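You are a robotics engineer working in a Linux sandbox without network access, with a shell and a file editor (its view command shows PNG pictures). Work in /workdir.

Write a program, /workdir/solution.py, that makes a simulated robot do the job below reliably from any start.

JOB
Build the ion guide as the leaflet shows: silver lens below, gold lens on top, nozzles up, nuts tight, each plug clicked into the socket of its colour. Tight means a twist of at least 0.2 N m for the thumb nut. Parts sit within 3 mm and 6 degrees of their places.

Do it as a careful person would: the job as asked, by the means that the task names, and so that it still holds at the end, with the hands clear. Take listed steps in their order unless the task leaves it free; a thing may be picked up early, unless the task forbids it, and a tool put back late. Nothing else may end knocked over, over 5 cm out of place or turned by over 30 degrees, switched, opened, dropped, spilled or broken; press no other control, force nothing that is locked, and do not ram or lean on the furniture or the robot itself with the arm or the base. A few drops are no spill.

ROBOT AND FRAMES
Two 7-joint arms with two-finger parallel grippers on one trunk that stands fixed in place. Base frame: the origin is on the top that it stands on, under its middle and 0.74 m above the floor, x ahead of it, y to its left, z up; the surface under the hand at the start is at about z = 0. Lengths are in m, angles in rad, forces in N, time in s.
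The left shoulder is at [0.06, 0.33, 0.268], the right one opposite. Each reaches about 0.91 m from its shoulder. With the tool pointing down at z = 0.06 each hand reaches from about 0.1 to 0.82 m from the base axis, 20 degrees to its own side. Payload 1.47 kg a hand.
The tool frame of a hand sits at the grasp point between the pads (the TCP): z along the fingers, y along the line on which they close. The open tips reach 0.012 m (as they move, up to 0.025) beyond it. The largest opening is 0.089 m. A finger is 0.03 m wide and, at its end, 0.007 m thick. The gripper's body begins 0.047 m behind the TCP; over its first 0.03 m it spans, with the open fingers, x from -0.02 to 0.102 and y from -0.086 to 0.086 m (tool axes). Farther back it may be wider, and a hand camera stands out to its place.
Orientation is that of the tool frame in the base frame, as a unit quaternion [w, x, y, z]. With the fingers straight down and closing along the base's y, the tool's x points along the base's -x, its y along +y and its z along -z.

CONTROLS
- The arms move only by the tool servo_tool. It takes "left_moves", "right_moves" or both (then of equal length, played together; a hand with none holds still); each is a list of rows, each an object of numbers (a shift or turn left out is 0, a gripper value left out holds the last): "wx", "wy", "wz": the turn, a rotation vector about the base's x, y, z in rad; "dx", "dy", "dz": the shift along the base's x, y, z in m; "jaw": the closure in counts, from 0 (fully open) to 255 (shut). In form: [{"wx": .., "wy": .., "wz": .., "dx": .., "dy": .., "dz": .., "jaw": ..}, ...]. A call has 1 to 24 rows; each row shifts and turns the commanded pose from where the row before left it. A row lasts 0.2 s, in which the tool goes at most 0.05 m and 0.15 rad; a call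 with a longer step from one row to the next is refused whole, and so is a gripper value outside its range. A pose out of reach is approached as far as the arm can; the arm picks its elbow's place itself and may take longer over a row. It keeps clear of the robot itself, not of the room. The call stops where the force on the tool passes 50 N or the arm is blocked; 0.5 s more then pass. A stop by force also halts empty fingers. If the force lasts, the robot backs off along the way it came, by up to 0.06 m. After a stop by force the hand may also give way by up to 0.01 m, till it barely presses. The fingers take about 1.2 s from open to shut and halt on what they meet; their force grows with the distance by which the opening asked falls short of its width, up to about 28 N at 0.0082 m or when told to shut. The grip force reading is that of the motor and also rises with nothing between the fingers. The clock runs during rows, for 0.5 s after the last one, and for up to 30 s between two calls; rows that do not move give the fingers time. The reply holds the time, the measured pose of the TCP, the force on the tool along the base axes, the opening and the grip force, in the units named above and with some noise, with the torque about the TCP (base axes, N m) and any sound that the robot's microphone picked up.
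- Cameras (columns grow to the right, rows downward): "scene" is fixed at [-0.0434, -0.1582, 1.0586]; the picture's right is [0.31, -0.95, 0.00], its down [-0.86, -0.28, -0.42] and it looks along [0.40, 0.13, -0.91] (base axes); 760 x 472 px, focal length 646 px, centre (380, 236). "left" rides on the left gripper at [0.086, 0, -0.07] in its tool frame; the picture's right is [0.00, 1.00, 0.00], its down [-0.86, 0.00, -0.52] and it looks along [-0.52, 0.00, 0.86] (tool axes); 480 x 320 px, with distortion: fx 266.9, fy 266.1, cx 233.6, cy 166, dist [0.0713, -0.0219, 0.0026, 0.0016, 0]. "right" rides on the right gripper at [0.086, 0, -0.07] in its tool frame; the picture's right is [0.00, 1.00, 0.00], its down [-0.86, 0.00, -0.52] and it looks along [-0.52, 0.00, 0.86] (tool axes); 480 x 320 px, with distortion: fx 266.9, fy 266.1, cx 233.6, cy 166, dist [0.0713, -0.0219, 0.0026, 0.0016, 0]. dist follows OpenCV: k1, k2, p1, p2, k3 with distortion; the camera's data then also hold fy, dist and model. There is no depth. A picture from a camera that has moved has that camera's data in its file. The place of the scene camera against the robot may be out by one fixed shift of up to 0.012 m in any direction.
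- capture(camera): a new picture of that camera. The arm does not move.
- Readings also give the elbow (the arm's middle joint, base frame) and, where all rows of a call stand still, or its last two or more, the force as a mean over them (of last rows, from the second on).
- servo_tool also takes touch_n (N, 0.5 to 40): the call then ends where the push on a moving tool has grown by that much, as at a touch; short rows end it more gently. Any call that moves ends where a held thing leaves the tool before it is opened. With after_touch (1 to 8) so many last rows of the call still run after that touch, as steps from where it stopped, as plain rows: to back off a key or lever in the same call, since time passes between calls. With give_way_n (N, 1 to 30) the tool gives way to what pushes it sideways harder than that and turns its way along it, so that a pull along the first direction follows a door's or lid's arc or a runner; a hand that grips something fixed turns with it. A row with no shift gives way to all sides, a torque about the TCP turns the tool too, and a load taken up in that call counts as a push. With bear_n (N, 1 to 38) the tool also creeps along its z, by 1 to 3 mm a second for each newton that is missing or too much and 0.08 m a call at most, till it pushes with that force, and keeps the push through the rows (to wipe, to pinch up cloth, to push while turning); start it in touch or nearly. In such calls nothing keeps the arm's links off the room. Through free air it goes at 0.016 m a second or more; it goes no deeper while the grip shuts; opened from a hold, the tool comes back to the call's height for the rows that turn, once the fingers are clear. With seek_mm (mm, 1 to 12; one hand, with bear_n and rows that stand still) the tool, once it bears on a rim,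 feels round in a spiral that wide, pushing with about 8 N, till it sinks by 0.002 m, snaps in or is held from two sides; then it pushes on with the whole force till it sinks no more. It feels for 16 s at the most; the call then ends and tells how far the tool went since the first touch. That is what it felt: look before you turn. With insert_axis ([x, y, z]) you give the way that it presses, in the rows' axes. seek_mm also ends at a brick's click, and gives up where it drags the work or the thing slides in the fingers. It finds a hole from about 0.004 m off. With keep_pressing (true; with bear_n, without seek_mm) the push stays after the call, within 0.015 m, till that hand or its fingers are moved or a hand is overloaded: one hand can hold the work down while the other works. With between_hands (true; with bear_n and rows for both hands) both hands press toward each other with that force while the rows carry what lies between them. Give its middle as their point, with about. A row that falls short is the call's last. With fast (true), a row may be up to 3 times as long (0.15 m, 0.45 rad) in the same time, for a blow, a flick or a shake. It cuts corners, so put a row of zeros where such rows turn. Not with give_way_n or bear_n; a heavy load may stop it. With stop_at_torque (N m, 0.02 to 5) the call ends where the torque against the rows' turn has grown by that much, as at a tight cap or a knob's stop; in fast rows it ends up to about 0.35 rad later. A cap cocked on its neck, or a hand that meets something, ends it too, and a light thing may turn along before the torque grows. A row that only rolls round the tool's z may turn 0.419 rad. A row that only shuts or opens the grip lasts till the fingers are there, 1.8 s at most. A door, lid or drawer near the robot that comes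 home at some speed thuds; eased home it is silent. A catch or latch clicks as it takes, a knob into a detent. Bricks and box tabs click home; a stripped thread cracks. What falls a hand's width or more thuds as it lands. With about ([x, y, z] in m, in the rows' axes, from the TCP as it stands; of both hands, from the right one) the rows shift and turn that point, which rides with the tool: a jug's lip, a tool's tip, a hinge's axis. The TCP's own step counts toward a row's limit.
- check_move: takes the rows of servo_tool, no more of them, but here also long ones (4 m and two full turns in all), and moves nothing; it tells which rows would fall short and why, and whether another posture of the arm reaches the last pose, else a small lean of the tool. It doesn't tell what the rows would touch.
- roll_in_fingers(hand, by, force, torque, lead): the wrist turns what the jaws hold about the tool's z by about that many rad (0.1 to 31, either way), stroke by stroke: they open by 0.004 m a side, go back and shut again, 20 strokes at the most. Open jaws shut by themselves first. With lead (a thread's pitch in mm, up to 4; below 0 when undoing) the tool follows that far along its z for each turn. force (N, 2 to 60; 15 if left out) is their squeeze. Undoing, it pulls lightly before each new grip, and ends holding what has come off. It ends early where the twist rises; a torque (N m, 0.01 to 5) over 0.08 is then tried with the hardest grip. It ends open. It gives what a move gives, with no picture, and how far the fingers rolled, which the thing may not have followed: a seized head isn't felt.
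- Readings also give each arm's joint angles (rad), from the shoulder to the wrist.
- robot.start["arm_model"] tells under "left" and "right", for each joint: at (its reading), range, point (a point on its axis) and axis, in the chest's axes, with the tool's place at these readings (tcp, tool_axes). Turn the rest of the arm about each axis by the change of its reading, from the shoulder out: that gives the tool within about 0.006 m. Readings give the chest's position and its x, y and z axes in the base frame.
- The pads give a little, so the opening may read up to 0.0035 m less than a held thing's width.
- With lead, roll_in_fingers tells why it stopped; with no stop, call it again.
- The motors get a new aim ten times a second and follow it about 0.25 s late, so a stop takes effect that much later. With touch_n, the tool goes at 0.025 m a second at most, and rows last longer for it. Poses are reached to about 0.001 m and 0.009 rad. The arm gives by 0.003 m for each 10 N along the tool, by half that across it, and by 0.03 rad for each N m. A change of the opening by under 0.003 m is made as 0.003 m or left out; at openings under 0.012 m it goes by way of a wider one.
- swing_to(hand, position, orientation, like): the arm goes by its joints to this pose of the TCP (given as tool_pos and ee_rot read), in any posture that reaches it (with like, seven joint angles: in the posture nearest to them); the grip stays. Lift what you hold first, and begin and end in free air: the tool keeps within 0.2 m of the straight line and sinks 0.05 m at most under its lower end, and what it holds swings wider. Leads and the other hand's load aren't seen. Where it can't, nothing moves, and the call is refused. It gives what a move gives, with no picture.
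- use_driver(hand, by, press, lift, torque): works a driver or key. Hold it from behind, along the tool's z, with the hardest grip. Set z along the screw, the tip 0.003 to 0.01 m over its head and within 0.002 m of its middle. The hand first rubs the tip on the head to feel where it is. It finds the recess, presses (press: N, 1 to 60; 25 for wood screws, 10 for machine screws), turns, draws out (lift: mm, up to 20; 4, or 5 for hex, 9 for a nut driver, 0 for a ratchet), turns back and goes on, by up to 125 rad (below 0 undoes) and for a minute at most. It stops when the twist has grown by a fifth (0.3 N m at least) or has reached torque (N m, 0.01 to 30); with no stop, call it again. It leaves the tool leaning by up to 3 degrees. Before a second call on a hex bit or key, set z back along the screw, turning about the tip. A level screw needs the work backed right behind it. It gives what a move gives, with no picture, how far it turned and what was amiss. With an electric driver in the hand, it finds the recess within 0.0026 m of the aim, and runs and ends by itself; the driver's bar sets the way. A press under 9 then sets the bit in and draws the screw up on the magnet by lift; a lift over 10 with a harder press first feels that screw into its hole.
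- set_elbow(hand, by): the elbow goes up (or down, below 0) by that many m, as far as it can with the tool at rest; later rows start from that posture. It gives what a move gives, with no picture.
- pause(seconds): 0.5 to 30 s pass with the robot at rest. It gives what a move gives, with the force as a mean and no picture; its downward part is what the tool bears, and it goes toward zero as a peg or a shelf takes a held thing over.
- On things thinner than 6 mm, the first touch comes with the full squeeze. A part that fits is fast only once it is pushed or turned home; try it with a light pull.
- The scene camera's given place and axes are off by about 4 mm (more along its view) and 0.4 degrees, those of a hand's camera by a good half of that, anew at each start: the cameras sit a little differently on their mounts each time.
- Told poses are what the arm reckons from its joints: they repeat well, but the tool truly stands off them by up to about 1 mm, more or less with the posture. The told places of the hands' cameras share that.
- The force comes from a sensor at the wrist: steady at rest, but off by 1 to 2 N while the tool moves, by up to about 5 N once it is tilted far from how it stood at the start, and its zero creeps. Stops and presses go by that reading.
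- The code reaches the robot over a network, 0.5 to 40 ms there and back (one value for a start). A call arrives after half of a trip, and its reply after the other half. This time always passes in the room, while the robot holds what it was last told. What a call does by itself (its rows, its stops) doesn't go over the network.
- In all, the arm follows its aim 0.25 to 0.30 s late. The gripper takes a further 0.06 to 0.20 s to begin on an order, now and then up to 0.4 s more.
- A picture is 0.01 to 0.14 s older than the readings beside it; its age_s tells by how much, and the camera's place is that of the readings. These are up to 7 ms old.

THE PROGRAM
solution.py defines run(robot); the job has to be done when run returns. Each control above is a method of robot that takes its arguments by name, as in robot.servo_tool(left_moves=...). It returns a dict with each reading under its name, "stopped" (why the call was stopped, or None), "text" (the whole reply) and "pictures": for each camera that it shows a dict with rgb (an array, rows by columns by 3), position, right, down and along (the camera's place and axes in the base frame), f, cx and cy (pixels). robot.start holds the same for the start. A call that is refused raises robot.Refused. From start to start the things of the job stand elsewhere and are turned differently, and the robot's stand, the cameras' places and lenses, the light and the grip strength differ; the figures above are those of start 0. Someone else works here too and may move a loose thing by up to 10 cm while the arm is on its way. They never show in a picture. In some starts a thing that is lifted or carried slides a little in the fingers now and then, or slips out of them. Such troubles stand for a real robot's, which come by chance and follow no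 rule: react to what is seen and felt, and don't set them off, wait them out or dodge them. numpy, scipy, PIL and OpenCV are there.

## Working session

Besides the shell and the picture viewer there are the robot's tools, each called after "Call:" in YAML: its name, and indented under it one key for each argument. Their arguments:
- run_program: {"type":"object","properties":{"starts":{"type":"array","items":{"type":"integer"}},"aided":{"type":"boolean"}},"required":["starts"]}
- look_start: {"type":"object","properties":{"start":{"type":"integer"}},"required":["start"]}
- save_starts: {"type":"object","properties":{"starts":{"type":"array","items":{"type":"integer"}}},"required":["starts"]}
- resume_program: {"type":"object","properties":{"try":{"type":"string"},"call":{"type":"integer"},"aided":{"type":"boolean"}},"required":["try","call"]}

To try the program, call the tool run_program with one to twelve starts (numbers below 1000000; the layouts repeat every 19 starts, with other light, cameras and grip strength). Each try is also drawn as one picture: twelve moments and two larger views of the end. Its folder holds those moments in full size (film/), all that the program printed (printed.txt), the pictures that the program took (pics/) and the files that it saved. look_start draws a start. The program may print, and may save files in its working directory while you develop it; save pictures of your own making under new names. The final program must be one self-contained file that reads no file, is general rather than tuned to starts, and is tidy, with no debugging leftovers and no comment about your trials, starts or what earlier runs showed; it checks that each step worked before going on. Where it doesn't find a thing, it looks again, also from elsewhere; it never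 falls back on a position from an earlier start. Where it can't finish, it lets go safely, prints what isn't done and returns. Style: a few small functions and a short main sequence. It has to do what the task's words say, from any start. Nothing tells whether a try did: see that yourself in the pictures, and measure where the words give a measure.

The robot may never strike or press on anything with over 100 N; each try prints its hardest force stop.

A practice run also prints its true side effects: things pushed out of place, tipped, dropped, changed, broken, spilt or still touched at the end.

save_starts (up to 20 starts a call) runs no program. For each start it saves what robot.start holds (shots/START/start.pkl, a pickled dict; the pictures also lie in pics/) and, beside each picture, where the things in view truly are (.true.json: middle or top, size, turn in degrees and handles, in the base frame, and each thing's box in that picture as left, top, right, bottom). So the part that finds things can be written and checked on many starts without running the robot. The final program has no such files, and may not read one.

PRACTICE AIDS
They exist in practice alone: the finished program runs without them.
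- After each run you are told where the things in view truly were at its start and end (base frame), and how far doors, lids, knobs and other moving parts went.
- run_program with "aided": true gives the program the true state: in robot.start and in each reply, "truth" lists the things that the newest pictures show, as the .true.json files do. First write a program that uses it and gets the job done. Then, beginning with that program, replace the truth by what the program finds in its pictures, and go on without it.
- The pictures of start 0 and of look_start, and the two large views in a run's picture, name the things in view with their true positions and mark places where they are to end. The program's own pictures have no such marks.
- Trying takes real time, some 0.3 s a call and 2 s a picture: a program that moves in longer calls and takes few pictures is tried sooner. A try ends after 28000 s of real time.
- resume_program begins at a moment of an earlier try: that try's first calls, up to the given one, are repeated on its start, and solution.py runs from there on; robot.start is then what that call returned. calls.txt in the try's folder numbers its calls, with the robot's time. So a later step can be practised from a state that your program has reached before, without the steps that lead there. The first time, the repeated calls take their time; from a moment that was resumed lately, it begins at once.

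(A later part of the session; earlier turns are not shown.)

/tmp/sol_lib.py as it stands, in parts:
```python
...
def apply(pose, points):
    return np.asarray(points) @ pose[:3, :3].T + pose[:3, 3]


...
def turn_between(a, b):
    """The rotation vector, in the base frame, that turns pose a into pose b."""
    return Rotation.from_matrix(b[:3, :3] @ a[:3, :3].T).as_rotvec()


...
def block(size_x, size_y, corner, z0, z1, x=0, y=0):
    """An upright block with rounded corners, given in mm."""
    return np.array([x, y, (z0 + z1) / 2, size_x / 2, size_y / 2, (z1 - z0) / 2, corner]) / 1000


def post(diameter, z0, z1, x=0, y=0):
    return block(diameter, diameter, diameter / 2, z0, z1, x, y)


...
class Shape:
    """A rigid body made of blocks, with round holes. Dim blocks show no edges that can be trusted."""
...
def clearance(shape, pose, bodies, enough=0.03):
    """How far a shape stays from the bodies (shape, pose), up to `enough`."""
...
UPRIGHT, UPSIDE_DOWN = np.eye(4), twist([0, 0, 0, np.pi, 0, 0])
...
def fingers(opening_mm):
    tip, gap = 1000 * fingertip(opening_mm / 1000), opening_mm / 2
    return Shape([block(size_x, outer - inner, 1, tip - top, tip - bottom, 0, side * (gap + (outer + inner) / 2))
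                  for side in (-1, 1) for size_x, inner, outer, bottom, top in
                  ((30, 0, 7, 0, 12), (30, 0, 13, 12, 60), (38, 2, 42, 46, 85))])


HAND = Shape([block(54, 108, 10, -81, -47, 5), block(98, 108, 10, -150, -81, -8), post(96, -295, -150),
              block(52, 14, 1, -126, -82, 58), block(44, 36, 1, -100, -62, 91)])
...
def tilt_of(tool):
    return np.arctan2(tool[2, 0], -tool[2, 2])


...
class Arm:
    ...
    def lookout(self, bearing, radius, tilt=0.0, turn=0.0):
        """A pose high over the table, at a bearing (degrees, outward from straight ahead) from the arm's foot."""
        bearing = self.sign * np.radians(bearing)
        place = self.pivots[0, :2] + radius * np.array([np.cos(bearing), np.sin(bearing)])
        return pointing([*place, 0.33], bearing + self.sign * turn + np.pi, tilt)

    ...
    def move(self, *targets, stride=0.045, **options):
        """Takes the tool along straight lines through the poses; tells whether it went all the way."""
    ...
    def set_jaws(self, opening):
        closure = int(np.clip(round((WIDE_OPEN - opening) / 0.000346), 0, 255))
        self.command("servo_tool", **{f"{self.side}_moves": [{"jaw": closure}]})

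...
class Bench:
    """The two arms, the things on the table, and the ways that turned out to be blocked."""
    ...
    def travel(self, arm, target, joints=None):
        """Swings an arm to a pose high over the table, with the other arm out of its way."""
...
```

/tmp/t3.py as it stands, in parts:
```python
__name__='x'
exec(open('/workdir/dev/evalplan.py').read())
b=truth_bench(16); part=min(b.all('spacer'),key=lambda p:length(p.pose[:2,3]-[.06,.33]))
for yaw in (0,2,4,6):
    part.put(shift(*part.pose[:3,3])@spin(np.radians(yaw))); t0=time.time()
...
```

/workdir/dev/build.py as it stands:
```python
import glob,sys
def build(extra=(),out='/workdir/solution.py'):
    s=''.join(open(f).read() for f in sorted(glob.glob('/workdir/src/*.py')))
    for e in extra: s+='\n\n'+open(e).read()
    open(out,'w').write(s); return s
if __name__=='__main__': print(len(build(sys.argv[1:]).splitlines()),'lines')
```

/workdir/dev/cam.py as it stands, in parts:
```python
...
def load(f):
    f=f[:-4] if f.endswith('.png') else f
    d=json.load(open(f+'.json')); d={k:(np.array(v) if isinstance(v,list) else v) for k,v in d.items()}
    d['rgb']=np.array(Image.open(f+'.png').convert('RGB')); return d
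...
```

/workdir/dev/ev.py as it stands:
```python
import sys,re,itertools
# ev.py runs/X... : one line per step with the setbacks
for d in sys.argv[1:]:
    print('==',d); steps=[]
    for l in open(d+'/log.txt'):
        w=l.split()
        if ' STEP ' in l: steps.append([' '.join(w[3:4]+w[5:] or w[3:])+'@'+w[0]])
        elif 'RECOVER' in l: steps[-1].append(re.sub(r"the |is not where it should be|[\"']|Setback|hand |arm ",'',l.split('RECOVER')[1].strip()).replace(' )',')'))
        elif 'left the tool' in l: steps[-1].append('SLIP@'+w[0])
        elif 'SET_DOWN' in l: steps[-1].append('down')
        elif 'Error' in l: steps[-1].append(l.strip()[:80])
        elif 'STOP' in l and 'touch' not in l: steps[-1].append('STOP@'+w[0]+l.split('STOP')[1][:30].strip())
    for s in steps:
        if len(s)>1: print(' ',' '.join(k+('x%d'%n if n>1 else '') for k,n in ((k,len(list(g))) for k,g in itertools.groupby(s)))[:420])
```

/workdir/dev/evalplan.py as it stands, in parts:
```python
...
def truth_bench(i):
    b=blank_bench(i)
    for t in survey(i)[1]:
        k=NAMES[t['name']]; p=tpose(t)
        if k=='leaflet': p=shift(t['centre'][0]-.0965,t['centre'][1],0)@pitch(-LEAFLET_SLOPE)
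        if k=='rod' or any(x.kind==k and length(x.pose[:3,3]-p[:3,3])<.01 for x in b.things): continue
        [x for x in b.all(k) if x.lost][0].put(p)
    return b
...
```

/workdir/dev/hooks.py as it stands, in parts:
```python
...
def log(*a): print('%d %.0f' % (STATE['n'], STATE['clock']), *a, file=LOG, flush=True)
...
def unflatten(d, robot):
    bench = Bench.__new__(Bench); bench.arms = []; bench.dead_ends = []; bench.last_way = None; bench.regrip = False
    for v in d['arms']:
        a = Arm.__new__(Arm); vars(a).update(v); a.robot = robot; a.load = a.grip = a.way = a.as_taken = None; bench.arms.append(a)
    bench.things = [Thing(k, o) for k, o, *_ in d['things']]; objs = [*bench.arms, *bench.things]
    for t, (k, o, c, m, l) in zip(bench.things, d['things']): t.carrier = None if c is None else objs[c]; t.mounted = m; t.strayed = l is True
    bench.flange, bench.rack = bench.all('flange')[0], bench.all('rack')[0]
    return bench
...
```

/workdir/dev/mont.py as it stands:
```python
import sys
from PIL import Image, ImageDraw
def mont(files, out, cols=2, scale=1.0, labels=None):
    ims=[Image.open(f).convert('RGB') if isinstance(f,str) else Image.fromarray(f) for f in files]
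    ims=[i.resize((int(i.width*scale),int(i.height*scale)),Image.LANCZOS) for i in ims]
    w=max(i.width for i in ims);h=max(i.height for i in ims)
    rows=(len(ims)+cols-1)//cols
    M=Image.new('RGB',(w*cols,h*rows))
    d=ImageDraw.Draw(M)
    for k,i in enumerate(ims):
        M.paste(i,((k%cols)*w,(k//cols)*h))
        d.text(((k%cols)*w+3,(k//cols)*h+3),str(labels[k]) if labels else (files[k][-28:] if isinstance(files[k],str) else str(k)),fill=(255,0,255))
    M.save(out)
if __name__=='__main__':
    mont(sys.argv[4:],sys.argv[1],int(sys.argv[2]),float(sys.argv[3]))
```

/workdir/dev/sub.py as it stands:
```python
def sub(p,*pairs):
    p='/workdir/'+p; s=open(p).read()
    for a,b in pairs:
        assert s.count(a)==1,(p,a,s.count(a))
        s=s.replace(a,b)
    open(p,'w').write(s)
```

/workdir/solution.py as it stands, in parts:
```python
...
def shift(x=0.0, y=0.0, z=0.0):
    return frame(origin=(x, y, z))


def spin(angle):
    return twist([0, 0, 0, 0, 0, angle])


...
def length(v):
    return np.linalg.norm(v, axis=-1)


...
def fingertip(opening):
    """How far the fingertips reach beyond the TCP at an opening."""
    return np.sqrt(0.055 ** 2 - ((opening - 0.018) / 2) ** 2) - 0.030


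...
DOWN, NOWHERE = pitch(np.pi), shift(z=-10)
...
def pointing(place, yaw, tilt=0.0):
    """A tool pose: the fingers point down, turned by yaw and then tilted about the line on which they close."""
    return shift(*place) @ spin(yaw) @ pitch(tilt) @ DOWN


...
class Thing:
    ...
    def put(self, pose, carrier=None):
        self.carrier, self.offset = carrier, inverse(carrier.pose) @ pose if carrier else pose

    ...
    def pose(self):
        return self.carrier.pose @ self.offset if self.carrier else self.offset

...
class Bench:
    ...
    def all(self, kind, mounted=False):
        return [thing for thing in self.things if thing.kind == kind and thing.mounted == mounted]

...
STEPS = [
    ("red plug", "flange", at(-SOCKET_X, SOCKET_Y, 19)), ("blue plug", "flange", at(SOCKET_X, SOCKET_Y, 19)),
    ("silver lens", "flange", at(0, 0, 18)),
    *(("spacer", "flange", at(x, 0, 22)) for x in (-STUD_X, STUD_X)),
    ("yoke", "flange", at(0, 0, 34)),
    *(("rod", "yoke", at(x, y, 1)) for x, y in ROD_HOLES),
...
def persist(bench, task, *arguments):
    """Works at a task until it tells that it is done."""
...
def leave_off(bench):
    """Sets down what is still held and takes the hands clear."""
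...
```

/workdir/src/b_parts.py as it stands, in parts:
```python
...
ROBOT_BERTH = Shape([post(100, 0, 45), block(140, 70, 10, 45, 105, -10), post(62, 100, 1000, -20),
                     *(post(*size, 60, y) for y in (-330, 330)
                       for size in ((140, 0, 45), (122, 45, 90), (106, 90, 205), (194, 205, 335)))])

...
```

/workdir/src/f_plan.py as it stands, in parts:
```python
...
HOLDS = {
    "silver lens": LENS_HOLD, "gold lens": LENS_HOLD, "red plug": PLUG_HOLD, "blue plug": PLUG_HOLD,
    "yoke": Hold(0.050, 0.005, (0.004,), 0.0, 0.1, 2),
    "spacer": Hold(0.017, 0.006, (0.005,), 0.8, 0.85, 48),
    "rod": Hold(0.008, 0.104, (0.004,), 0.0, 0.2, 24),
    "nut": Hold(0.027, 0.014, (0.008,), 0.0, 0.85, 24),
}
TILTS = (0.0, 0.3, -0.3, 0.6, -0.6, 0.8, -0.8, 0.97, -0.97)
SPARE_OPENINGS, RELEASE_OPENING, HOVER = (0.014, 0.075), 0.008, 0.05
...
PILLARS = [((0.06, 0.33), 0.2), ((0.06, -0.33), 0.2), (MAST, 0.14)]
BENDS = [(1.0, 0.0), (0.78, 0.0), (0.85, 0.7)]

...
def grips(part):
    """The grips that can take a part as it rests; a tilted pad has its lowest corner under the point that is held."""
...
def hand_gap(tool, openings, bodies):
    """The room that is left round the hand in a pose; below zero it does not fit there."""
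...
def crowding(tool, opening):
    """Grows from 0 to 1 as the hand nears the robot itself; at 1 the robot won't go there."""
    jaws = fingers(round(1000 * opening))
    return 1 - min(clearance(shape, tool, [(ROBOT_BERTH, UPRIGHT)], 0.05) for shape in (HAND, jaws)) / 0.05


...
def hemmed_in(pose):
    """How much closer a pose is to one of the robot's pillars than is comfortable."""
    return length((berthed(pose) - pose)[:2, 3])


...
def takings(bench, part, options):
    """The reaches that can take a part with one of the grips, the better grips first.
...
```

View /workdir/runs/023_start60/film.png

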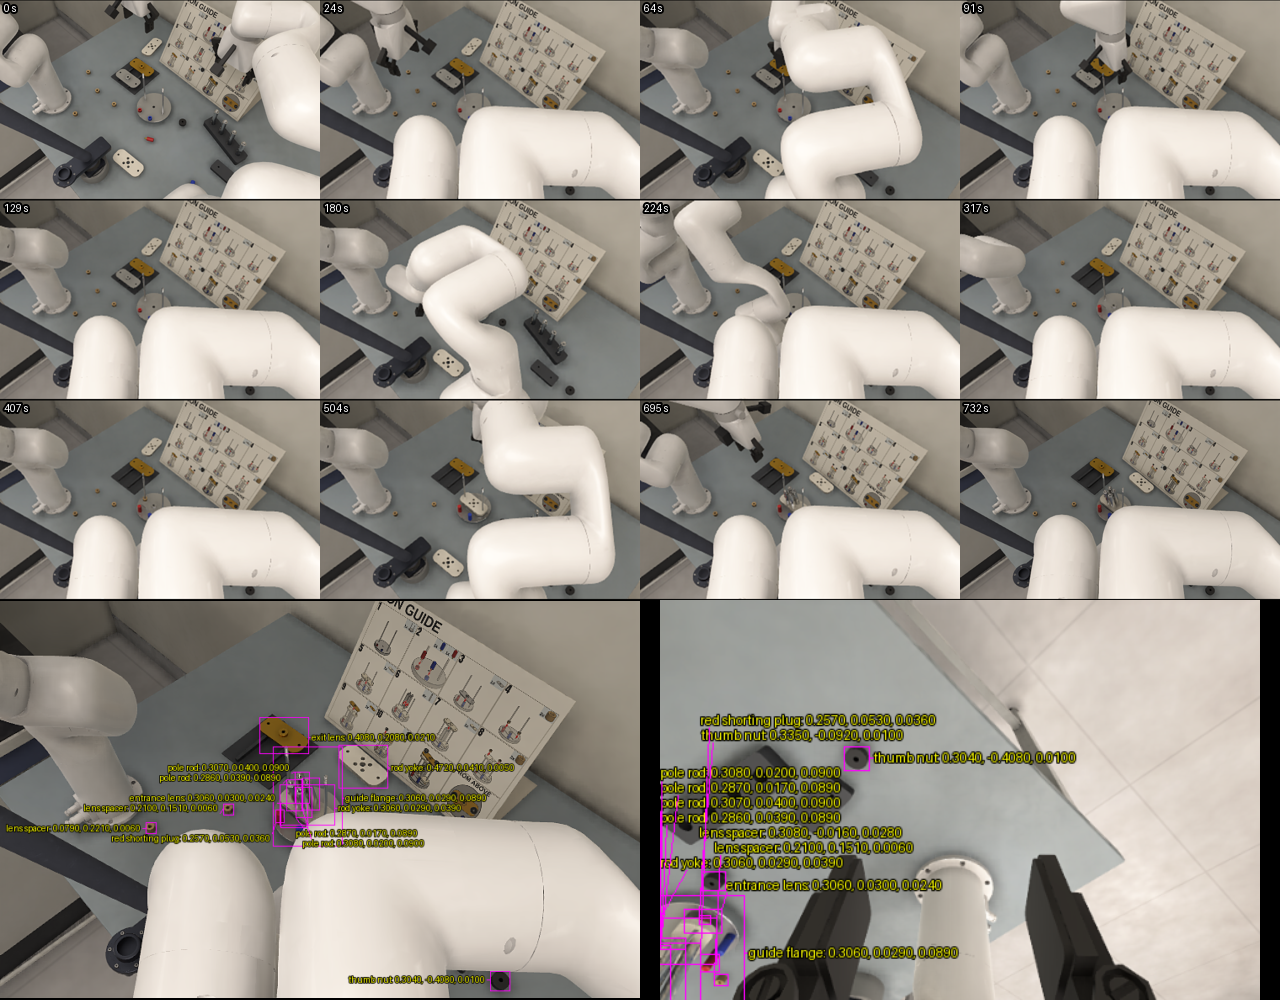

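```bash
cd /workdir && cat > dev/resume.py <<'E'
# python dev/resume.py RUN STEP [LAST] : builds solution.py that goes on from the state before STEP; prints the call number
import sys,glob,pickle,re
sys.path.insert(0,'/workdir/dev'); from build import build
run,step=sys.argv[1],int(sys.argv[2]); last=int(sys.argv[3]) if len(sys.argv)>3 else 99
f=sorted(glob.glob('/workdir/runs/%s/state_%02d_*.pkl'%(run,step)))[-1]; d=pickle.load(open(f,'rb'))
refused=sum('REFUSED' in l and int(l.split()[0])<=d['n'] for l in open('/workdir/runs/%s/log.txt'%run))
open('/tmp/x_resume.py','w').write('''
def real_run(robot):
    bench = unflatten(pickle.loads(%r), robot); STATE['step'] = %d
    try:
        for step in STEPS[%d:%d]: persist(bench, install, *step)
        if %d > 15: persist(bench, tighten)
    except Failure as failure: print('FAILURE', failure)
    leave_off(bench)
'''%(pickle.dumps(d),step-1,step,last+1,last)+''.join(open(e).read() for e in sys.argv[4:]))
build(['/workdir/dev/hooks.py','/tmp/x_resume.py']); print('call',d['n']-refused)
E
python - <<'E'
exec(open('/workdir/dev/sub.py').read())
sub('src/f_plan.py',("BENDS = [(1.0, 0.0), (0.78, 0.0), (0.85, 0.7)]","BENDS = [(1.0, 0.0), (0.78, 0.0), (0.67, 0.0)]"))
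E
sed -i 's/for yaw in (0,2,4,6)/for yaw in (0,4)/' /tmp/t3.py; python /tmp/t3.py
cat > /tmp/t5.py <<'E'
__name__='x'
exec(open('/workdir/dev/evalplan.py').read())
b=truth_bench(16); part=min(b.all('spacer'),key=lambda p:length(p.pose[:2,3]-[.06,.33]))
[t for t in b.all('spacer') if abs(t.pose[0,3]-.077)<.005][0].put(NOWHERE)
bodies=b.bodies(part)
for tilt in (.6,-.6,.8,.97):
  for short in (0,.005):
    out=[]
    for yaw in np.radians(np.arange(0,360,7.5)):
        side=np.copysign(.015,tilt)
        tool=shift(*part.pose[:3,3])@spin(yaw)@pointing([np.sign(tilt)*short,0,.012],0,tilt)@shift(side,0,-fingertip(0))
        g=hand_gap(tool,(0,),bodies); c=crowding(tool,0)
        if g>0 and c<1: out.append('%d(c%.2f)'%(np.degrees(yaw),c))
    print(tilt,short,*out)
E
python /tmp/t5.py
```

```text
0 left c4.4 t0.97 0.0885 [ 1.1 -0.6  0.9  2.4  0.   2.1  2.6] [-0.0005  0.2096  0.286 ] 0.97
0 left c3.9 t-0.60 0.0885 [ 2.  -0.7 -0.   2.5 -0.   2.  -0.1] [0.0087 0.2062 0.286 ] -0.60
19.96747350692749
4 left c6.0 t0.80 0.0885 [ 1.  -0.8  0.8  2.4  0.1  2.1  2.5] [0.0045 0.208  0.286 ] 0.80
4 left c4.5 t0.97 0.0885 [ 1.1 -0.6  0.9  2.4  0.   2.1  2.6] [-0.003   0.2117  0.286 ] 0.97
15.33887243270874
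0.6 0
0.6 0.005
-0.6 0
-0.6 0.005
0.8 0
0.8 0.005
0.97 0
0.97 0.005 195(c0.98) 202(c0.99) 239(c1.00) 300(c0.99) 307(c0.98) 315(c0.99) 322(c1.00)
```

```bash
cd /workdir && python dev/resume.py 023_start73 12 12
```

```text
call 629
```

Call:
resume_program:
  try: "023_start73"
  call: 629
  aided: true

```text
start 73: the program ran to its end; ended at 1720 s after 143 calls; force stops 0; side effects: none; picture: runs/024_start73/film.png
truly, at the start (base frame, m): guide flange middle [0.272, -0.17, 0.089], turned 2.0 degrees; entrance lens middle [0.297, 0.043, 0.021], turned -101.0 degrees; exit lens middle [0.376, 0.028, 0.021], turned -101.0 degrees; rod yoke middle [0.171, 0.157, 0.005], turned -170.0 degrees; lens spacer middle [0.032, 0.252, 0.006], turned 47.0 degrees; lens spacer middle [0.285, 0.209, 0.006], turned 167.0 degrees; lens spacer middle [0.421, -0.154, 0.006], turned -76.0 degrees; lens spacer middle [0.077, 0.162, 0.006], turned 45.0 degrees; pole rod middle [0.417, -0.258, 0.057], turned -101.0 degrees; pole rod middle [0.408, -0.303, 0.057], turned -101.0 degrees; pole rod middle [0.399, -0.348, 0.057], turned -101.0 degrees; pole rod middle [0.39, -0.393, 0.057], turned -101.0 degrees; thumb nut middle [0.189, -0.334, 0.01], turned -39.0 degrees; thumb nut middle [0.302, -0.302, 0.01], turned 100.0 degrees; red shorting plug middle [0.17, -0.283, 0.007], turned -46.0 degrees; blue shorting plug middle [0.45, -0.11, 0.007], turned 93.0 degrees
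truly, at the end (base frame, m): guide flange middle [0.272, -0.17, 0.089], turned 2.0 degrees; entrance lens middle [0.272, -0.17, 0.024], turned -178.0 degrees; exit lens middle [0.376, 0.028, 0.021], turned -101.0 degrees; rod yoke middle [0.272, -0.17, 0.039], turned 2.0 degrees; rod yoke middle [0.273, -0.17, 0.139], turned 2.0 degrees; lens spacer middle [0.032, 0.252, 0.006], turned 47.0 degrees; lens spacer middle [0.227, -0.171, 0.15], turned 152.0 degrees; pole rod middle [0.207, -0.215, 0.021], turned 109.0 degrees; pole rod middle [0.261, -0.16, 0.089], turned -103.0 degrees; pole rod middle [0.283, -0.18, 0.089], turned -13.0 degrees; pole rod middle [0.283, -0.159, 0.089], turned -73.0 degrees; thumb nut middle [0.189, -0.334, 0.01], turned -39.0 degrees; thumb nut middle [0.302, -0.302, 0.01], turned 100.0 degrees; red shorting plug middle [0.248, -0.219, 0.036], turned -28.0 degrees; blue shorting plug middle [0.3, -0.217, 0.036], turned -91.0 degrees; plug stand middle [0.295, -0.415, 0.007], turned -90.0 degrees
FAILURE the left arm found no way
```

```bash
cd /workdir; python dev/ev.py runs/024_start73 | cut -c1-300; cut -c1-230 runs/024_start73/log.txt | sed 's/Tz [-0-9.]* //' | head -50
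```

```text
== runs/024_start73
  12 spacer@0 Blocked(left found no way) Blocked(left cant get down there) Blocked(left found no way) Missing(spacer) Blocked(no spacer can be reached) Blocked(left found no way) Blocked(left cant get down there) Blocked(left found no way) Blocked(no spacer can be reached) Blocked(left found no way)
0 0 STEP 12 install spacer
0 0 PICK spacer left c5.8 w88 tilt 0.80 at [0.028 0.245 0.029] J[ 1.  -0.8  0.8  2.4  0.1  2.1  2.5]
1 808    . swing r    -> [ 272.2 -542.5  329.8] F [1.6, 0.5, -0.1] w 0.0244  
2 808    REFUSED swing_to it found no way there; nothing moved
3 809    . swing l    -> [272.1 542.4 329.8] F [0.0, 0.1, 0.4] w 0.0583  
4 809    REFUSED swing_to it found no way there; nothing moved
4 809 RECOVER Blocked('the left arm found no way')
4 809 PICK spacer left c4.0 w88 tilt -0.60 at [0.03  0.249 0.03 ] J[ 2.1 -0.7 -0.   2.5 -0.   2.  -0.1]
5 829    . swing l    -> [  7.1 207.  286. ] F [1.2, -0.1, 0.9] w 0.0583  
6 831    . servo l [0 0 0] 0  -> [  7.1 207.  285.9] F [1.0, 0.1, 0.8] w 0.0884  
7 831    CHECK left hand would fall short: row 3 (row 3: the arm would meet the robot's body; short by 0.034 m and 0.0 rad; another posture of the arm reaches the last pose)
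7 831 RECOVER Blocked("the left arm can't get down there")
7 831 PICK spacer left c5.9 w88 tilt 0.97 at [0.024 0.242 0.027] J[ 1.1 -0.6  0.9  2.4  0.   2.1  2.6]
8 831    REFUSED swing_to it found no way there; nothing moved
9 864    . swing l    -> [271.5 542.6 330.1] F [0.6, -0.2, 0.2] w 0.0884  
10 864    REFUSED swing_to it found no way there; nothing moved
10 864 RECOVER Blocked('the left arm found no way')
10 864 RECOVER Missing('the spacer is not where it should be')
11 896    . swing l    -> [ 59.9 569.9 330.2] F [0.2, 0.1, 0.4] w 0.0884  
14 900    . swing l    -> [358.8 564.8 330. ] F [0.5, -0.1, 0.4] w 0.0884  
17 902    . swing l    -> [488.2 293.  330. ] F [0.7, 0.0, -0.2] w 0.0884  
20 906    . swing l    -> [430.5  41.7 329.8] F [0.5, 0.2, -0.4] w 0.0884  
23 908    . swing l    -> [289.2 170.6 330.1] F [0.4, -0.2, 0.6] w 0.0884  
26 911    . swing l    -> [142.8 125.7 329.7] F [0.2, -0.5, -0.2] w 0.0884  
29 914    . swing l    -> [215.7 109.1 330.7] F [0.5, -0.1, 0.3] w 0.0884  
32 917    . swing l    -> [313.8 423.1 330.2] F [0.4, -0.2, 0.2] w 0.0884  
35 920    . swing l    -> [272.1 542.9 330.6] F [0.2, 0.0, 0.2] w 0.0884  
36 921    . swing r    -> [  59.3 -570.   330. ] F [1.3, 0.2, 0.0] w 0.0244  
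39 924    . swing r    -> [ 359.9 -563.8  329.9] F [1.3, 0.1, 0.0] w 0.0244  
42 928    . swing r    -> [ 488.1 -292.7  329.9] F [1.7, 0.2, -0.2] w 0.0244  
45 930    . swing r    -> [429.3 -40.8 329.5] F [2.0, 0.0, -0.4] w 0.0244  
48 933    . swing r    -> [ 289.2 -169.3  329.8] F [1.7, 0.3, -0.2] w 0.0244  
51 936    . swing r    -> [ 142.5 -125.4  330.1] F [1.8, 0.1, -0.1] w 0.0244  
54 939    . swing r    -> [ 215.6 -108.5  330.1] F [1.8, 0.3, -0.3] w 0.0244  
57 942    . swing r    -> [ 314.2 -422.2  330.2] F [1.7, 0.3, 0.0] w 0.0244  
59 943  LOCATE spacer 7.0s [0.032 0.251 0.006] axis [ 0. -0.  1.] err [-0.3 -1.1  0. ] tilt 0 yaw 47.0
59 943 RECOVER Blocked('no spacer can be reached')
59 943 PICK spacer left c5.8 w88 tilt 0.80 at [0.028 0.245 0.029] J[ 1.  -0.8  0.8  2.4  0.1  2.1  2.5]
60 974    . swing r    -> [ 272.2 -541.9  329.6] F [1.5, 0.0, 0.1] w 0.0244  
61 974    REFUSED swing_to it found no way there; nothing moved
62 975    . swing l    -> [272.3 542.3 330.7] F [0.1, 0.1, 0.4] w 0.0884  
63 975    REFUSED swing_to it found no way there; nothing moved
63 975 RECOVER Blocked('the left arm found no way')
63 975 PICK spacer left c4.0 w88 tilt -0.60 at [0.03  0.249 0.03 ] J[ 2.1 -0.7 -0.   2.5 -0.   2.  -0.1]
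64 996    . swing l    -> [  7.1 206.6 285.7] F [1.0, 0.0, 0.5] w 0.0884  
65 996    . servo l [0 0 0] 0  -> [  7.2 206.3 285.8] F [1.0, 0.3, 0.7] w 0.0884  
66 996    CHECK left hand would fall short: row 3 (row 3: the arm would meet the robot's body; short by 0.034 m and 0.0 rad; another posture of the arm reaches the last pose)
66 996 RECOVER Blocked("the left arm can't get down there")
66 996 PICK spacer left c5.9 w88 tilt 0.97 at [0.024 0.242 0.028] J[ 1.1 -0.6  0.9  2.4  0.   2.1  2.6]
67 996    REFUSED swing_to it found no way there; nothing moved
```

View /workdir/runs/024_start73/film.png

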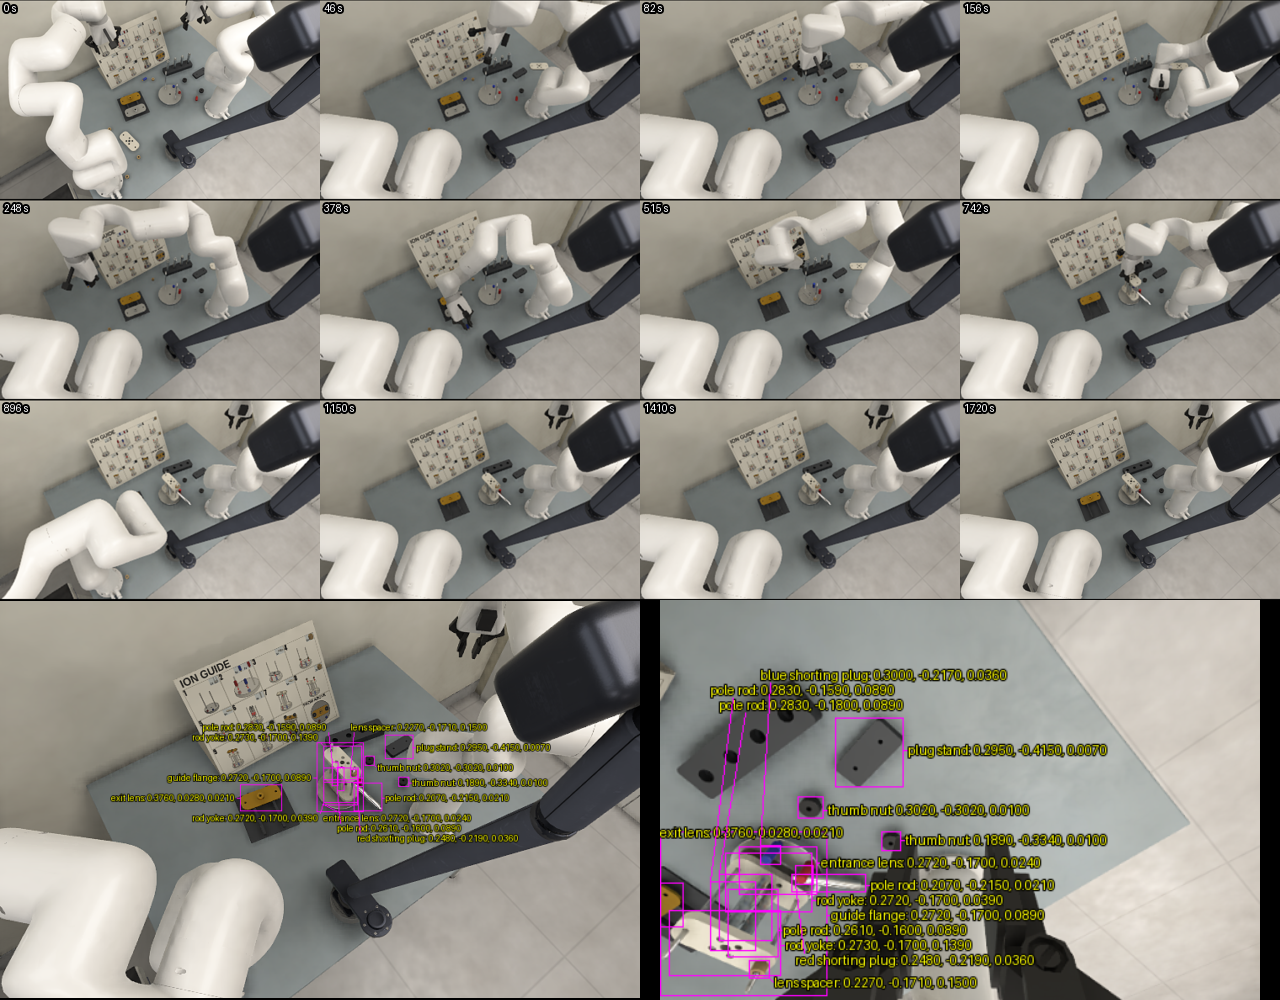

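```bash
cd /workdir && cat > dev/x_guard.py <<'E'
import json
def run(robot):
    bench = Bench(robot); out = []
    for arm in bench.arms: arm.move(shift(z=0.34 - arm.aim[2, 3]) @ arm.aim)
    for arm in bench.arms:
        bench.travel(arm, arm.lookout(-50, 0.25))
        for op in (0.0885, 0.031)[:1 + (arm.side == 'left')]:
            arm.set_jaws(op)
            for tilt in ((-.68, -.6, -.5, .5, .65, .8, .97, 1.15) if op > .05 else (.97, 1.15)):
                for d in np.arange(-45, 46, 9):
                    yaw = np.radians(70 + d + 180 * (tilt > 0))
                    side, corner = np.copysign(0.015, tilt), max(1 - abs(tilt) / 0.8, 0) ** 2
                    short = 0.003 * (op < .05)
                    tool = shift(.032, .252, 0) @ spin(yaw) @ pointing([side * corner + np.sign(tilt) * short, 0, .001], 0, tilt) @ shift(side, 0, -fingertip(.017))
                    if op > .05 and abs(d) > 28: continue
                    step = np.r_[tool[:3, 3] - arm.aim[:3, 3], turn_between(arm.aim, tool)]
                    r = robot.check_move(**{arm.side + '_moves': [dict(zip(("dx", "dy", "dz", "wx", "wy", "wz"), step.tolist()))]})
                    out.append((arm.side, op, tilt, int(d), r['text']))
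    json.dump(out, open('guard.json', 'w'))
E
python dev/build.py dev/x_guard.py
```

```text
1494 lines
```

Call:
run_program:
  starts: [73]
  aided: true

```text
start 73: the program ran to its end; ended at 19 s after 143 calls; force stops 0; side effects: none; picture: runs/025_start73/film.png
truly, at the start (base frame, m): guide flange middle [0.272, -0.17, 0.089], turned 2.0 degrees; entrance lens middle [0.297, 0.043, 0.021], turned -101.0 degrees; exit lens middle [0.376, 0.028, 0.021], turned -101.0 degrees; rod yoke middle [0.171, 0.157, 0.005], turned -170.0 degrees; lens spacer middle [0.032, 0.252, 0.006], turned 47.0 degrees; lens spacer middle [0.285, 0.209, 0.006], turned 167.0 degrees; lens spacer middle [0.421, -0.154, 0.006], turned -76.0 degrees; lens spacer middle [0.077, 0.162, 0.006], turned 45.0 degrees; pole rod middle [0.417, -0.258, 0.057], turned -101.0 degrees; pole rod middle [0.408, -0.303, 0.057], turned -101.0 degrees; pole rod middle [0.399, -0.348, 0.057], turned -101.0 degrees; pole rod middle [0.39, -0.393, 0.057], turned -101.0 degrees; thumb nut middle [0.189, -0.334, 0.01], turned -39.0 degrees; thumb nut middle [0.302, -0.302, 0.01], turned 100.0 degrees; red shorting plug middle [0.17, -0.283, 0.007], turned -46.0 degrees; blue shorting plug middle [0.45, -0.11, 0.007], turned 93.0 degrees
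truly, at the end (base frame, m): guide flange middle [0.272, -0.17, 0.089], turned 2.0 degrees; entrance lens middle [0.297, 0.043, 0.021], turned -101.0 degrees; exit lens middle [0.376, 0.028, 0.021], turned -101.0 degrees; rod yoke middle [0.267, -0.549, 0.005], turned -125.0 degrees; lens spacer middle [0.285, 0.209, 0.006], turned 167.0 degrees; lens spacer middle [0.421, -0.154, 0.006], turned -76.0 degrees; pole rod middle [0.417, -0.258, 0.057], turned -101.0 degrees; pole rod middle [0.408, -0.303, 0.057], turned -101.0 degrees; pole rod middle [0.399, -0.348, 0.057], turned -101.0 degrees; pole rod middle [0.39, -0.393, 0.057], turned -101.0 degrees; thumb nut middle [0.189, -0.334, 0.01], turned -39.0 degrees; thumb nut middle [0.302, -0.302, 0.01], turned 100.0 degrees; red shorting plug middle [0.17, -0.283, 0.007], turned -46.0 degrees; blue shorting plug middle [0.45, -0.11, 0.007], turned 93.0 degrees; lens rest middle [0.337, 0.036, 0.008], turned -101.0 degrees; rod stand middle [0.403, -0.326, 0.012], turned -101.0 degrees
```

```bash
cd /workdir; python - <<'E'
import json,glob,collections,re
G=json.load(open(sorted(glob.glob('runs/*_start73/guard.json'))[-1]))
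T=collections.defaultdict(list)
for s,op,t,d,x in G:
    c='OK' if 'every row' in x else 'alt' if 'another posture' in x else 'lean' if 'lean' in x else '-'
    T[s,op,t].append('%d:%s'%(d,c))
for k,v in T.items(): print(k,*v)
for x in list({re.sub(r'[-\d.]+','#',g[4]):g[4] for g in G}.values())[:6]: print(x[:420])
E
```

```text
('left', 0.0885, -0.68) -27:- -18:- -9:- 0:- 9:OK 18:- 27:-
('left', 0.0885, -0.6) -27:- -18:- -9:- 0:- 9:alt 18:- 27:-
('left', 0.0885, -0.5) -27:- -18:- -9:- 0:- 9:alt 18:- 27:-
('left', 0.0885, 0.5) -27:- -18:- -9:- 0:- 9:- 18:- 27:-
('left', 0.0885, 0.65) -27:- -18:- -9:- 0:- 9:- 18:- 27:-
('left', 0.0885, 0.8) -27:- -18:- -9:- 0:- 9:alt 18:alt 27:-
('left', 0.0885, 0.97) -27:- -18:- -9:- 0:- 9:- 18:- 27:-
('left', 0.0885, 1.15) -27:- -18:- -9:- 0:- 9:- 18:- 27:OK
('left', 0.031, 0.97) -45:- -36:- -27:- -18:- -9:- 0:- 9:- 18:- 27:alt 36:alt 45:-
('left', 0.031, 1.15) -45:- -36:- -27:- -18:- -9:alt 0:- 9:- 18:- 27:OK 36:alt 45:alt
('right', 0.0885, -0.68) -27:- -18:- -9:- 0:- 9:- 18:OK 27:-
('right', 0.0885, -0.6) -27:- -18:- -9:- 0:- 9:alt 18:- 27:-
('right', 0.0885, -0.5) -27:- -18:- -9:- 0:- 9:alt 18:- 27:-
('right', 0.0885, 0.5) -27:- -18:- -9:- 0:- 9:- 18:- 27:-
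('right', 0.0885, 0.65) -27:- -18:- -9:- 0:- 9:- 18:- 27:-
('right', 0.0885, 0.8) -27:- -18:- -9:- 0:- 9:OK 18:OK 27:-
('right', 0.0885, 0.97) -27:- -18:- -9:- 0:- 9:- 18:- 27:-
('right', 0.0885, 1.15) -27:- -18:- -9:- 0:- 9:- 18:- 27:alt
left hand would fall short: row 1 (row 1: the arm would meet the robot's body; short by 0.052 m and 0.244 rad; no clear posture reaches the last pose from here)
left hand would fall short: row 1 (row 1: the arm would meet the robot's body; short by 0.128 m and 0.873 rad; no clear posture reaches the last pose from here; it does with the tool turned by [0.0, 0.105, 0.244] rad about the base axes)
every row is in reach
left hand would fall short: row 1 (row 1: the arm would meet the robot's body; short by 0.017 m and 0.14 rad; another posture of the arm reaches the last pose)
right hand would fall short: row 1 (row 1: the arm would meet the robot's body; short by 0.192 m and 0.419 rad; no clear posture reaches the last pose from here)
right hand would fall short: row 1 (row 1: the arm would meet the robot's body; short by 0.059 m and 0.157 rad; no clear posture reaches the last pose from here; it does with the tool turned by [0.0, 0.105, 0.244] rad about the base axes)
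```

```bash
cd /workdir && cat > /tmp/t6.py <<'E'
exec(open('/workdir/dev/lib.py').read())
G=json.load(open('/workdir/runs/025_start73/guard.json')); D={}
for s,op,t,d,x in G: D[op,t,d]=D.get((op,t,d),False) or 'every row' in x or 'another posture' in x
def tool_of(op,tilt,d):
    yaw = np.radians(70 + d + 180 * (tilt > 0)); side, corner = np.copysign(0.015, tilt), max(1 - abs(tilt) / 0.8, 0) ** 2
    return shift(.032, .252, 0) @ spin(yaw) @ pointing([side * corner + np.sign(tilt) * 0.003 * (op < .05), 0, .001], 0, tilt) @ shift(side, 0, -fingertip(.017))
for op in (.0885,.031):
  for t in sorted({k[1] for k in D if k[0]==op}):
    row=[]
    for d in (-9,0,9,18,27,36):
        if (op,t,d) not in D: continue
        T=tool_of(op,t,d); P=apply(T,fingers(round(op*1000)).skin)-[.06,.33,0]; P=P[P[:,2]<.06]; r=length(P[:,:2]); i=r.argmin()
        m=clearance(HAND,T,[(Shape([post(50,0,1000,-20)]),UPRIGHT)],.1)
        row.append('%3d%s r%.0f b%.0f z%.0f m%.0f'%(d,'+' if D[op,t,d] else '-',r[i]*1000,np.degrees(np.arctan2(P[i,1],P[i,0])),P[i,2]*1000,m*1000))
    print(op,'%5.2f'%t,' |'.join(row))
E
python /tmp/t6.py; ls dev
```

```text
0.0885 -0.68  -9- r74 b-143 z29 m26 |  0- r81 b-76 z30 m10 |  9+ r74 b-75 z30 m5 | 18+ r67 b-75 z30 m12 | 27- r59 b-76 z30 m29
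0.0885 -0.60  -9- r73 b-144 z28 m40 |  0- r80 b-76 z28 m27 |  9+ r73 b-75 z28 m24 | 18- r65 b-75 z28 m29 | 27- r58 b-76 z28 m42
0.0885 -0.50  -9- r72 b-144 z26 m59 |  0- r79 b-75 z26 m51 |  9+ r71 b-74 z26 m48 | 18- r64 b-74 z26 m52 | 27- r56 b-76 z26 m61
0.0885  0.50  -9- r72 b-144 z26 m59 |  0- r79 b-75 z26 m51 |  9- r71 b-74 z26 m48 | 18- r64 b-74 z26 m52 | 27- r56 b-76 z26 m61
0.0885  0.65  -9- r74 b-144 z28 m31 |  0- r81 b-76 z29 m16 |  9- r74 b-75 z29 m12 | 18- r66 b-75 z29 m18 | 27- r59 b-76 z29 m34
0.0885  0.80  -9- r77 b-142 z30 m10 |  0- r84 b-141 z30 m-13 |  9+ r77 b-76 z31 m-20 | 18+ r70 b-76 z31 m-11 | 27- r63 b-76 z31 m14
0.0885  0.97  -9- r82 b-141 z32 m4 |  0- r88 b-140 z32 m-26 |  9- r82 b-78 z33 m-34 | 18- r75 b-77 z33 m-23 | 27- r68 b-77 z33 m9
0.0885  1.15  -9- r87 b-140 z32 m4 |  0- r93 b-138 z32 m-35 |  9- r87 b-79 z33 m-45 | 18- r81 b-78 z33 m-30 | 27+ r74 b-77 z33 m9
0.031  0.97  -9- r68 b-123 z26 m4 |  0- r71 b-97 z26 m-28 |  9- r68 b-98 z26 m-36 | 18- r66 b-97 z26 m-23 | 27+ r63 b-97 z25 m9 | 36+ r60 b-100 z25 m47
0.031  1.15  -9+ r73 b-123 z29 m4 |  0- r76 b-97 z28 m-35 |  9- r73 b-98 z28 m-45 | 18- r70 b-97 z29 m-30 | 27+ r67 b-96 z27 m9 | 36+ r64 b-98 z27 m47
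allplan.sh
base0.py
brief.py
build.py
cam.py
ev.py
evalheld.py
evalplan.py
evalsurvey.py
hooks.py
kin.py
lib.py
m1.png
m2.png
m3.png
mont.py
moved.py
resume.py
sub.py
t1.py
t2.py
x_check.py
x_guard.py
x_near.py
```

```bash
cd /workdir && cat >> /tmp/t6.py <<'E'
print()
for op,t,d in [(.0885,t,d) for t in (-.68,-.6,-.5,.8) for d in (0,9,18)]+[(.031,.97,-9),(.031,1.15,-9),(.031,.97,36)]:
    T=tool_of(op,t,d); P=(apply(T,fingers(round(op*1000)).skin)-[.06,.33,0])*1000; P=P[P[:,2]<45]
    B=P[P[:,0]<-35]; F=P[P[:,0]>=-35]
    f=lambda Q: np.round(Q[length(Q[:,:2]).argmin()]) if len(Q) else ''
    print(op,t,d,D[op,t,d],f(B),f(F))
E
python /tmp/t6.py | tail -15; grep -h "CHECK\|PICK" runs/021_start4[23]/log.txt runs/021_start5[123]/log.txt | cut -c1-170
```

```text
0.0885 -0.68 0 False [-65. -50.  29.] [ 19. -79.  30.]
0.0885 -0.68 9 True [-68. -56.  29.] [ 19. -72.  30.]
0.0885 -0.68 18 True [-71. -62.  29.] [ 17. -65.  30.]
0.0885 -0.6 0 False [-64. -48.  28.] [ 20. -78.  28.]
0.0885 -0.6 9 True [-68. -54.  28.] [ 19. -70.  28.]
0.0885 -0.6 18 False [-71. -61.  28.] [ 17. -63.  28.]
0.0885 -0.5 0 False [-63. -47.  26.] [ 20. -76.  26.]
0.0885 -0.5 9 True [-68. -53.  26.] [ 19. -69.  26.]
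0.0885 -0.5 18 False [-71. -59.  26.] [ 17. -61.  26.]
0.0885 0.8 0 False [-66. -53.  30.] [ 18. -82.  31.]
0.0885 0.8 9 True [-69. -59.  30.] [ 18. -75.  31.]
0.0885 0.8 18 True [-72. -65.  30.] [ 17. -68.  31.]
0.031 0.97 -9 False [-37. -57.  26.] [ -7. -74.  26.]
0.031 1.15 -9 True [-40. -61.  29.] [-10. -78.  28.]
0.031 0.97 36 True [-46. -70.  25.] [-10. -59.  25.]
105 112 PICK nut right c2.9 w41 tilt -0.60 at [ 0.001 -0.253  0.035] J[ 2.2 -0.6 -0.   2.4 -0.   1.9 -0. ]
109 143    CHECK right hand would fall short: row 3 (row 3: the arm would meet the robot's body; short by 0.029 m and 0.0 rad; another posture of the arm reaches the last
109 143 PICK nut left c2.8 w41 tilt 0.80 at [-0.002 -0.249  0.034] J[ 1.7 -0.1  0.3  2.1 -0.9  0.9  1.7]
113 153 PICK nut left c3.3 w41 tilt -0.60 at [ 0.001 -0.253  0.035] J[ 2.  -0.  -0.1  2.  -0.7  0.9 -1.8]
116 159 PICK nut right c4.3 w88 tilt -0.60 at [ 0.002 -0.252  0.035] J[ 2.1 -0.6  0.   2.4  0.1  1.9  0.1]
105 114 PICK spacer right c3.0 w88 tilt 0.80 at [0.123 0.257 0.029] J[ 1.3  0.1 -0.3  2.   0.9  1.2 -1.8]
124 168 PICK nut right c2.6 w88 tilt -0.60 at [ 0.074 -0.235  0.035] J[ 1.4 -0.6  0.   2.4  0.   1.9  0. ]
105 116 PICK spacer right c3.0 w31 tilt 0.97 at [0.12  0.243 0.027] J[ 1.2  0.5 -0.3  1.5  1.   1.7 -2.2]
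115 162 PICK spacer left c4.3 w31 tilt 0.97 at [0.122 0.243 0.027] J[ 1.6 -0.6 -1.   2.3  0.1  2.  -2.4]
105 118 PICK spacer right c2.9 w31 tilt 0.80 at [-0.005  0.252  0.029] J[ 1.7 -0.   0.3  2.1 -0.9  1.   1.7]
109 142 PICK spacer right c4.4 w88 tilt 0.80 at [-0.003  0.251  0.029] J[ 1.6 -0.2  0.4  2.3 -0.9  0.7  1.5]
112 151 PICK spacer left c3.4 w31 tilt -0.60 at [-0.001  0.255  0.03 ] J[ 2.3 -0.6 -0.   2.4 -0.   1.9 -0. ]
115 163    CHECK left hand would fall short: row 3 (row 3: the arm would meet the robot's body; short by 0.033 m and 0.0 rad; another posture of the arm reaches the last 
115 163 PICK spacer right c3.7 w31 tilt -0.60 at [-0.001  0.255  0.03 ] J[ 2.   0.  -0.1  2.  -0.7  1.  -1.7]
119 174 PICK spacer left c4.8 w88 tilt -0.60 at [-0.001  0.255  0.03 ] J[ 2.1 -0.6  0.   2.4  0.   1.9  0.1]
137 211 PICK spacer left c4.5 w31 tilt 0.80 at [0.084 0.432 0.029] J[-0.9 -0.9 -0.9  2.5  0.   1.9 -2.1]
105 115 PICK spacer right c3.0 w88 tilt 0.80 at [0.123 0.257 0.029] J[ 1.3  0.1 -0.3  1.9  0.9  1.3 -1.9]
109 144    CHECK right hand would fall short: row 3 (row 3: the arm would meet the robot's body; short by 0.01 m and 0.0 rad; another posture of the arm reaches the last 
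109 144 PICK spacer right c3.6 w88 tilt 0.80 at [0.12  0.255 0.029] J[ 1.6 -0.2 -0.4  2.3  0.9  0.6 -1.5]
```

```bash
cd /workdir && python - <<'E'
exec(open('/workdir/dev/sub.py').read())
sub('src/f_plan.py',("BENDS = [(1.0, 0.0), (0.78, 0.0), (0.67, 0.0)]","BENDS = [(1.0, 0.0), (0.78, 0.0), (0.85, 0.7)]"),
("TILTS = (0.0, 0.3, -0.3, 0.6, -0.6, 0.8, -0.8, 0.97, -0.97)","TILTS = (0.0, 0.3, -0.3, 0.6, -0.6, -0.68, 0.8, -0.8, 0.97, -0.97)"))
sub('src/b_parts.py',('''                     *(post(*size, 60, y) for y in (-330, 330)
                       for size in ((140, 0, 45), (122, 45, 90), (106, 90, 205), (194, 205, 335)))])''',
'''                     *(block(128, 122, 8, 0, 45, 57, y) for y in (-330, 330)),
                     *(post(*size, 60, y) for y in (-330, 330)
                       for size in ((122, 45, 90), (106, 90, 205), (194, 205, 335)))])'''))
E
cat > /tmp/t3.py <<'E'
__name__='x'
exec(open('/workdir/dev/evalplan.py').read())
for L in map(int,sys.argv[1:]):
  b=truth_bench(L)
  P=[p for p in b.things if p.kind in HOLDS and not p.lost]
  part=max(P,key=lambda p:hemmed_in(p.pose)); t0=time.time()
  for p in P:
      if p is not part and p.kind!='rod' and p.kind!='nut': p.put(NOWHERE)
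  print('L',L,part.kind,part.pose[:2,3])
  for w in takings(b,part,grips(part)): print('  ',w.arm.side,'c%.1f'%w.cost,'t%.2f'%tilt_of(w.tool),'w%.0f'%(1000*w.opening),np.round(w.joints,1),'yaw %.0f'%np.degrees(np.arctan2(-w.tool[1,2],-w.tool[0,2])),'cr%.2f'%crowding(w.tool,w.opening),'top %.2f'%tilt_of(w.route[0]))
  print('  %.0fs'%(time.time()-t0))
E
export OMP_NUM_THREADS=1 OPENBLAS_NUM_THREADS=1; python /tmp/t3.py 16 15 14 > /tmp/a.txt & python /tmp/t3.py 4 5 13 > /tmp/b.txt; wait; cat /tmp/a.txt /tmp/b.txt
```

```text
L 16 spacer [0.032 0.252]
  28s
L 15 spacer [0.117 0.261]
   right c2.9 t0.80 w88 [ 1.3  0.  -0.3  2.   0.9  1.1 -1.8] yaw -43 cr0.82 top 0.80
   left c4.5 t0.97 w88 [ 0.2 -0.6  1.   2.3 -0.   2.   2.5] yaw -88 cr0.93 top 0.97
   right c2.2 t0.97 w88 [ 1.6  0.  -0.4  2.1  1.2  0.9 -1.9] yaw -50 cr0.48 top 0.97
   left c2.6 t-0.60 w88 [ 0.9 -0.6 -0.   2.4  0.   1.9  0. ] yaw -50 cr0.61 top -0.60
   right c2.9 t-0.60 w88 [1.2 0.  0.1 2.  0.7 0.9 1.7] yaw -50 cr0.61 top -0.60
   left c2.4 t-0.68 w88 [ 0.9 -0.5 -0.   2.4  0.   2.   0. ] yaw -50 cr0.59 top -0.68
   right c2.9 t-0.68 w88 [1.1 0.  0.1 2.  0.8 0.9 1.6] yaw -50 cr0.59 top -0.68
  27s
L 14 spacer [-0.001  0.257]
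   left c2.8 t-0.60 w88 [ 2.1 -0.6  0.   2.4  0.1  1.9  0.1] yaw -113 cr0.72 top -0.60
   left c2.6 t-0.68 w88 [ 2.1 -0.5  0.   2.4  0.1  2.   0.1] yaw -113 cr0.69 top -0.68
  19s
L 4 nut [ 0.003 -0.255]
   right c2.7 t-0.60 w88 [ 2.1 -0.6  0.   2.4  0.1  1.9  0.1] yaw 112 cr0.68 top -0.60
   right c2.7 t-0.68 w88 [ 2.1 -0.9  0.   2.5  0.   1.7  0.1] yaw 112 cr0.65 top -0.20
  14s
L 5 spacer [0.117 0.262]
   right c3.0 t0.80 w88 [ 1.4  0.  -0.3  2.1  0.9  1.1 -1.8] yaw -45 cr0.83 top 0.80
   left c4.6 t0.97 w88 [ 1.5 -0.6 -1.   2.3  0.   2.  -2.5] yaw -15 cr0.98 top 0.97
   right c2.1 t0.97 w88 [ 1.6 -0.  -0.5  2.2  1.2  0.9 -1.9] yaw -53 cr0.45 top 0.97
   left c2.6 t-0.60 w88 [ 0.9 -0.6 -0.   2.4 -0.   1.9 -0. ] yaw -53 cr0.58 top -0.60
   right c3.0 t-0.60 w88 [1.2 0.  0.1 2.  0.7 0.9 1.8] yaw -53 cr0.58 top -0.60
   left c2.6 t-0.68 w88 [ 1.  -0.5 -0.   2.4 -0.   2.  -0.1] yaw -60 cr0.66 top -0.68
   right c3.4 t-0.68 w88 [ 1.2 -0.1  0.1  2.1  0.8  0.7  1.8] yaw -60 cr0.66 top -0.68
  23s
L 13 spacer [0.109 0.246]
   left c4.3 t-0.60 w88 [ 1.9 -1.1 -0.4  2.6 -0.3  1.8  0.2] yaw -90 cr0.87 top -0.18
   left c3.2 t-0.68 w88 [ 1.5 -0.6 -0.   2.4 -0.2  2.  -0.2] yaw -98 cr0.97 top -0.68
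  29s
```

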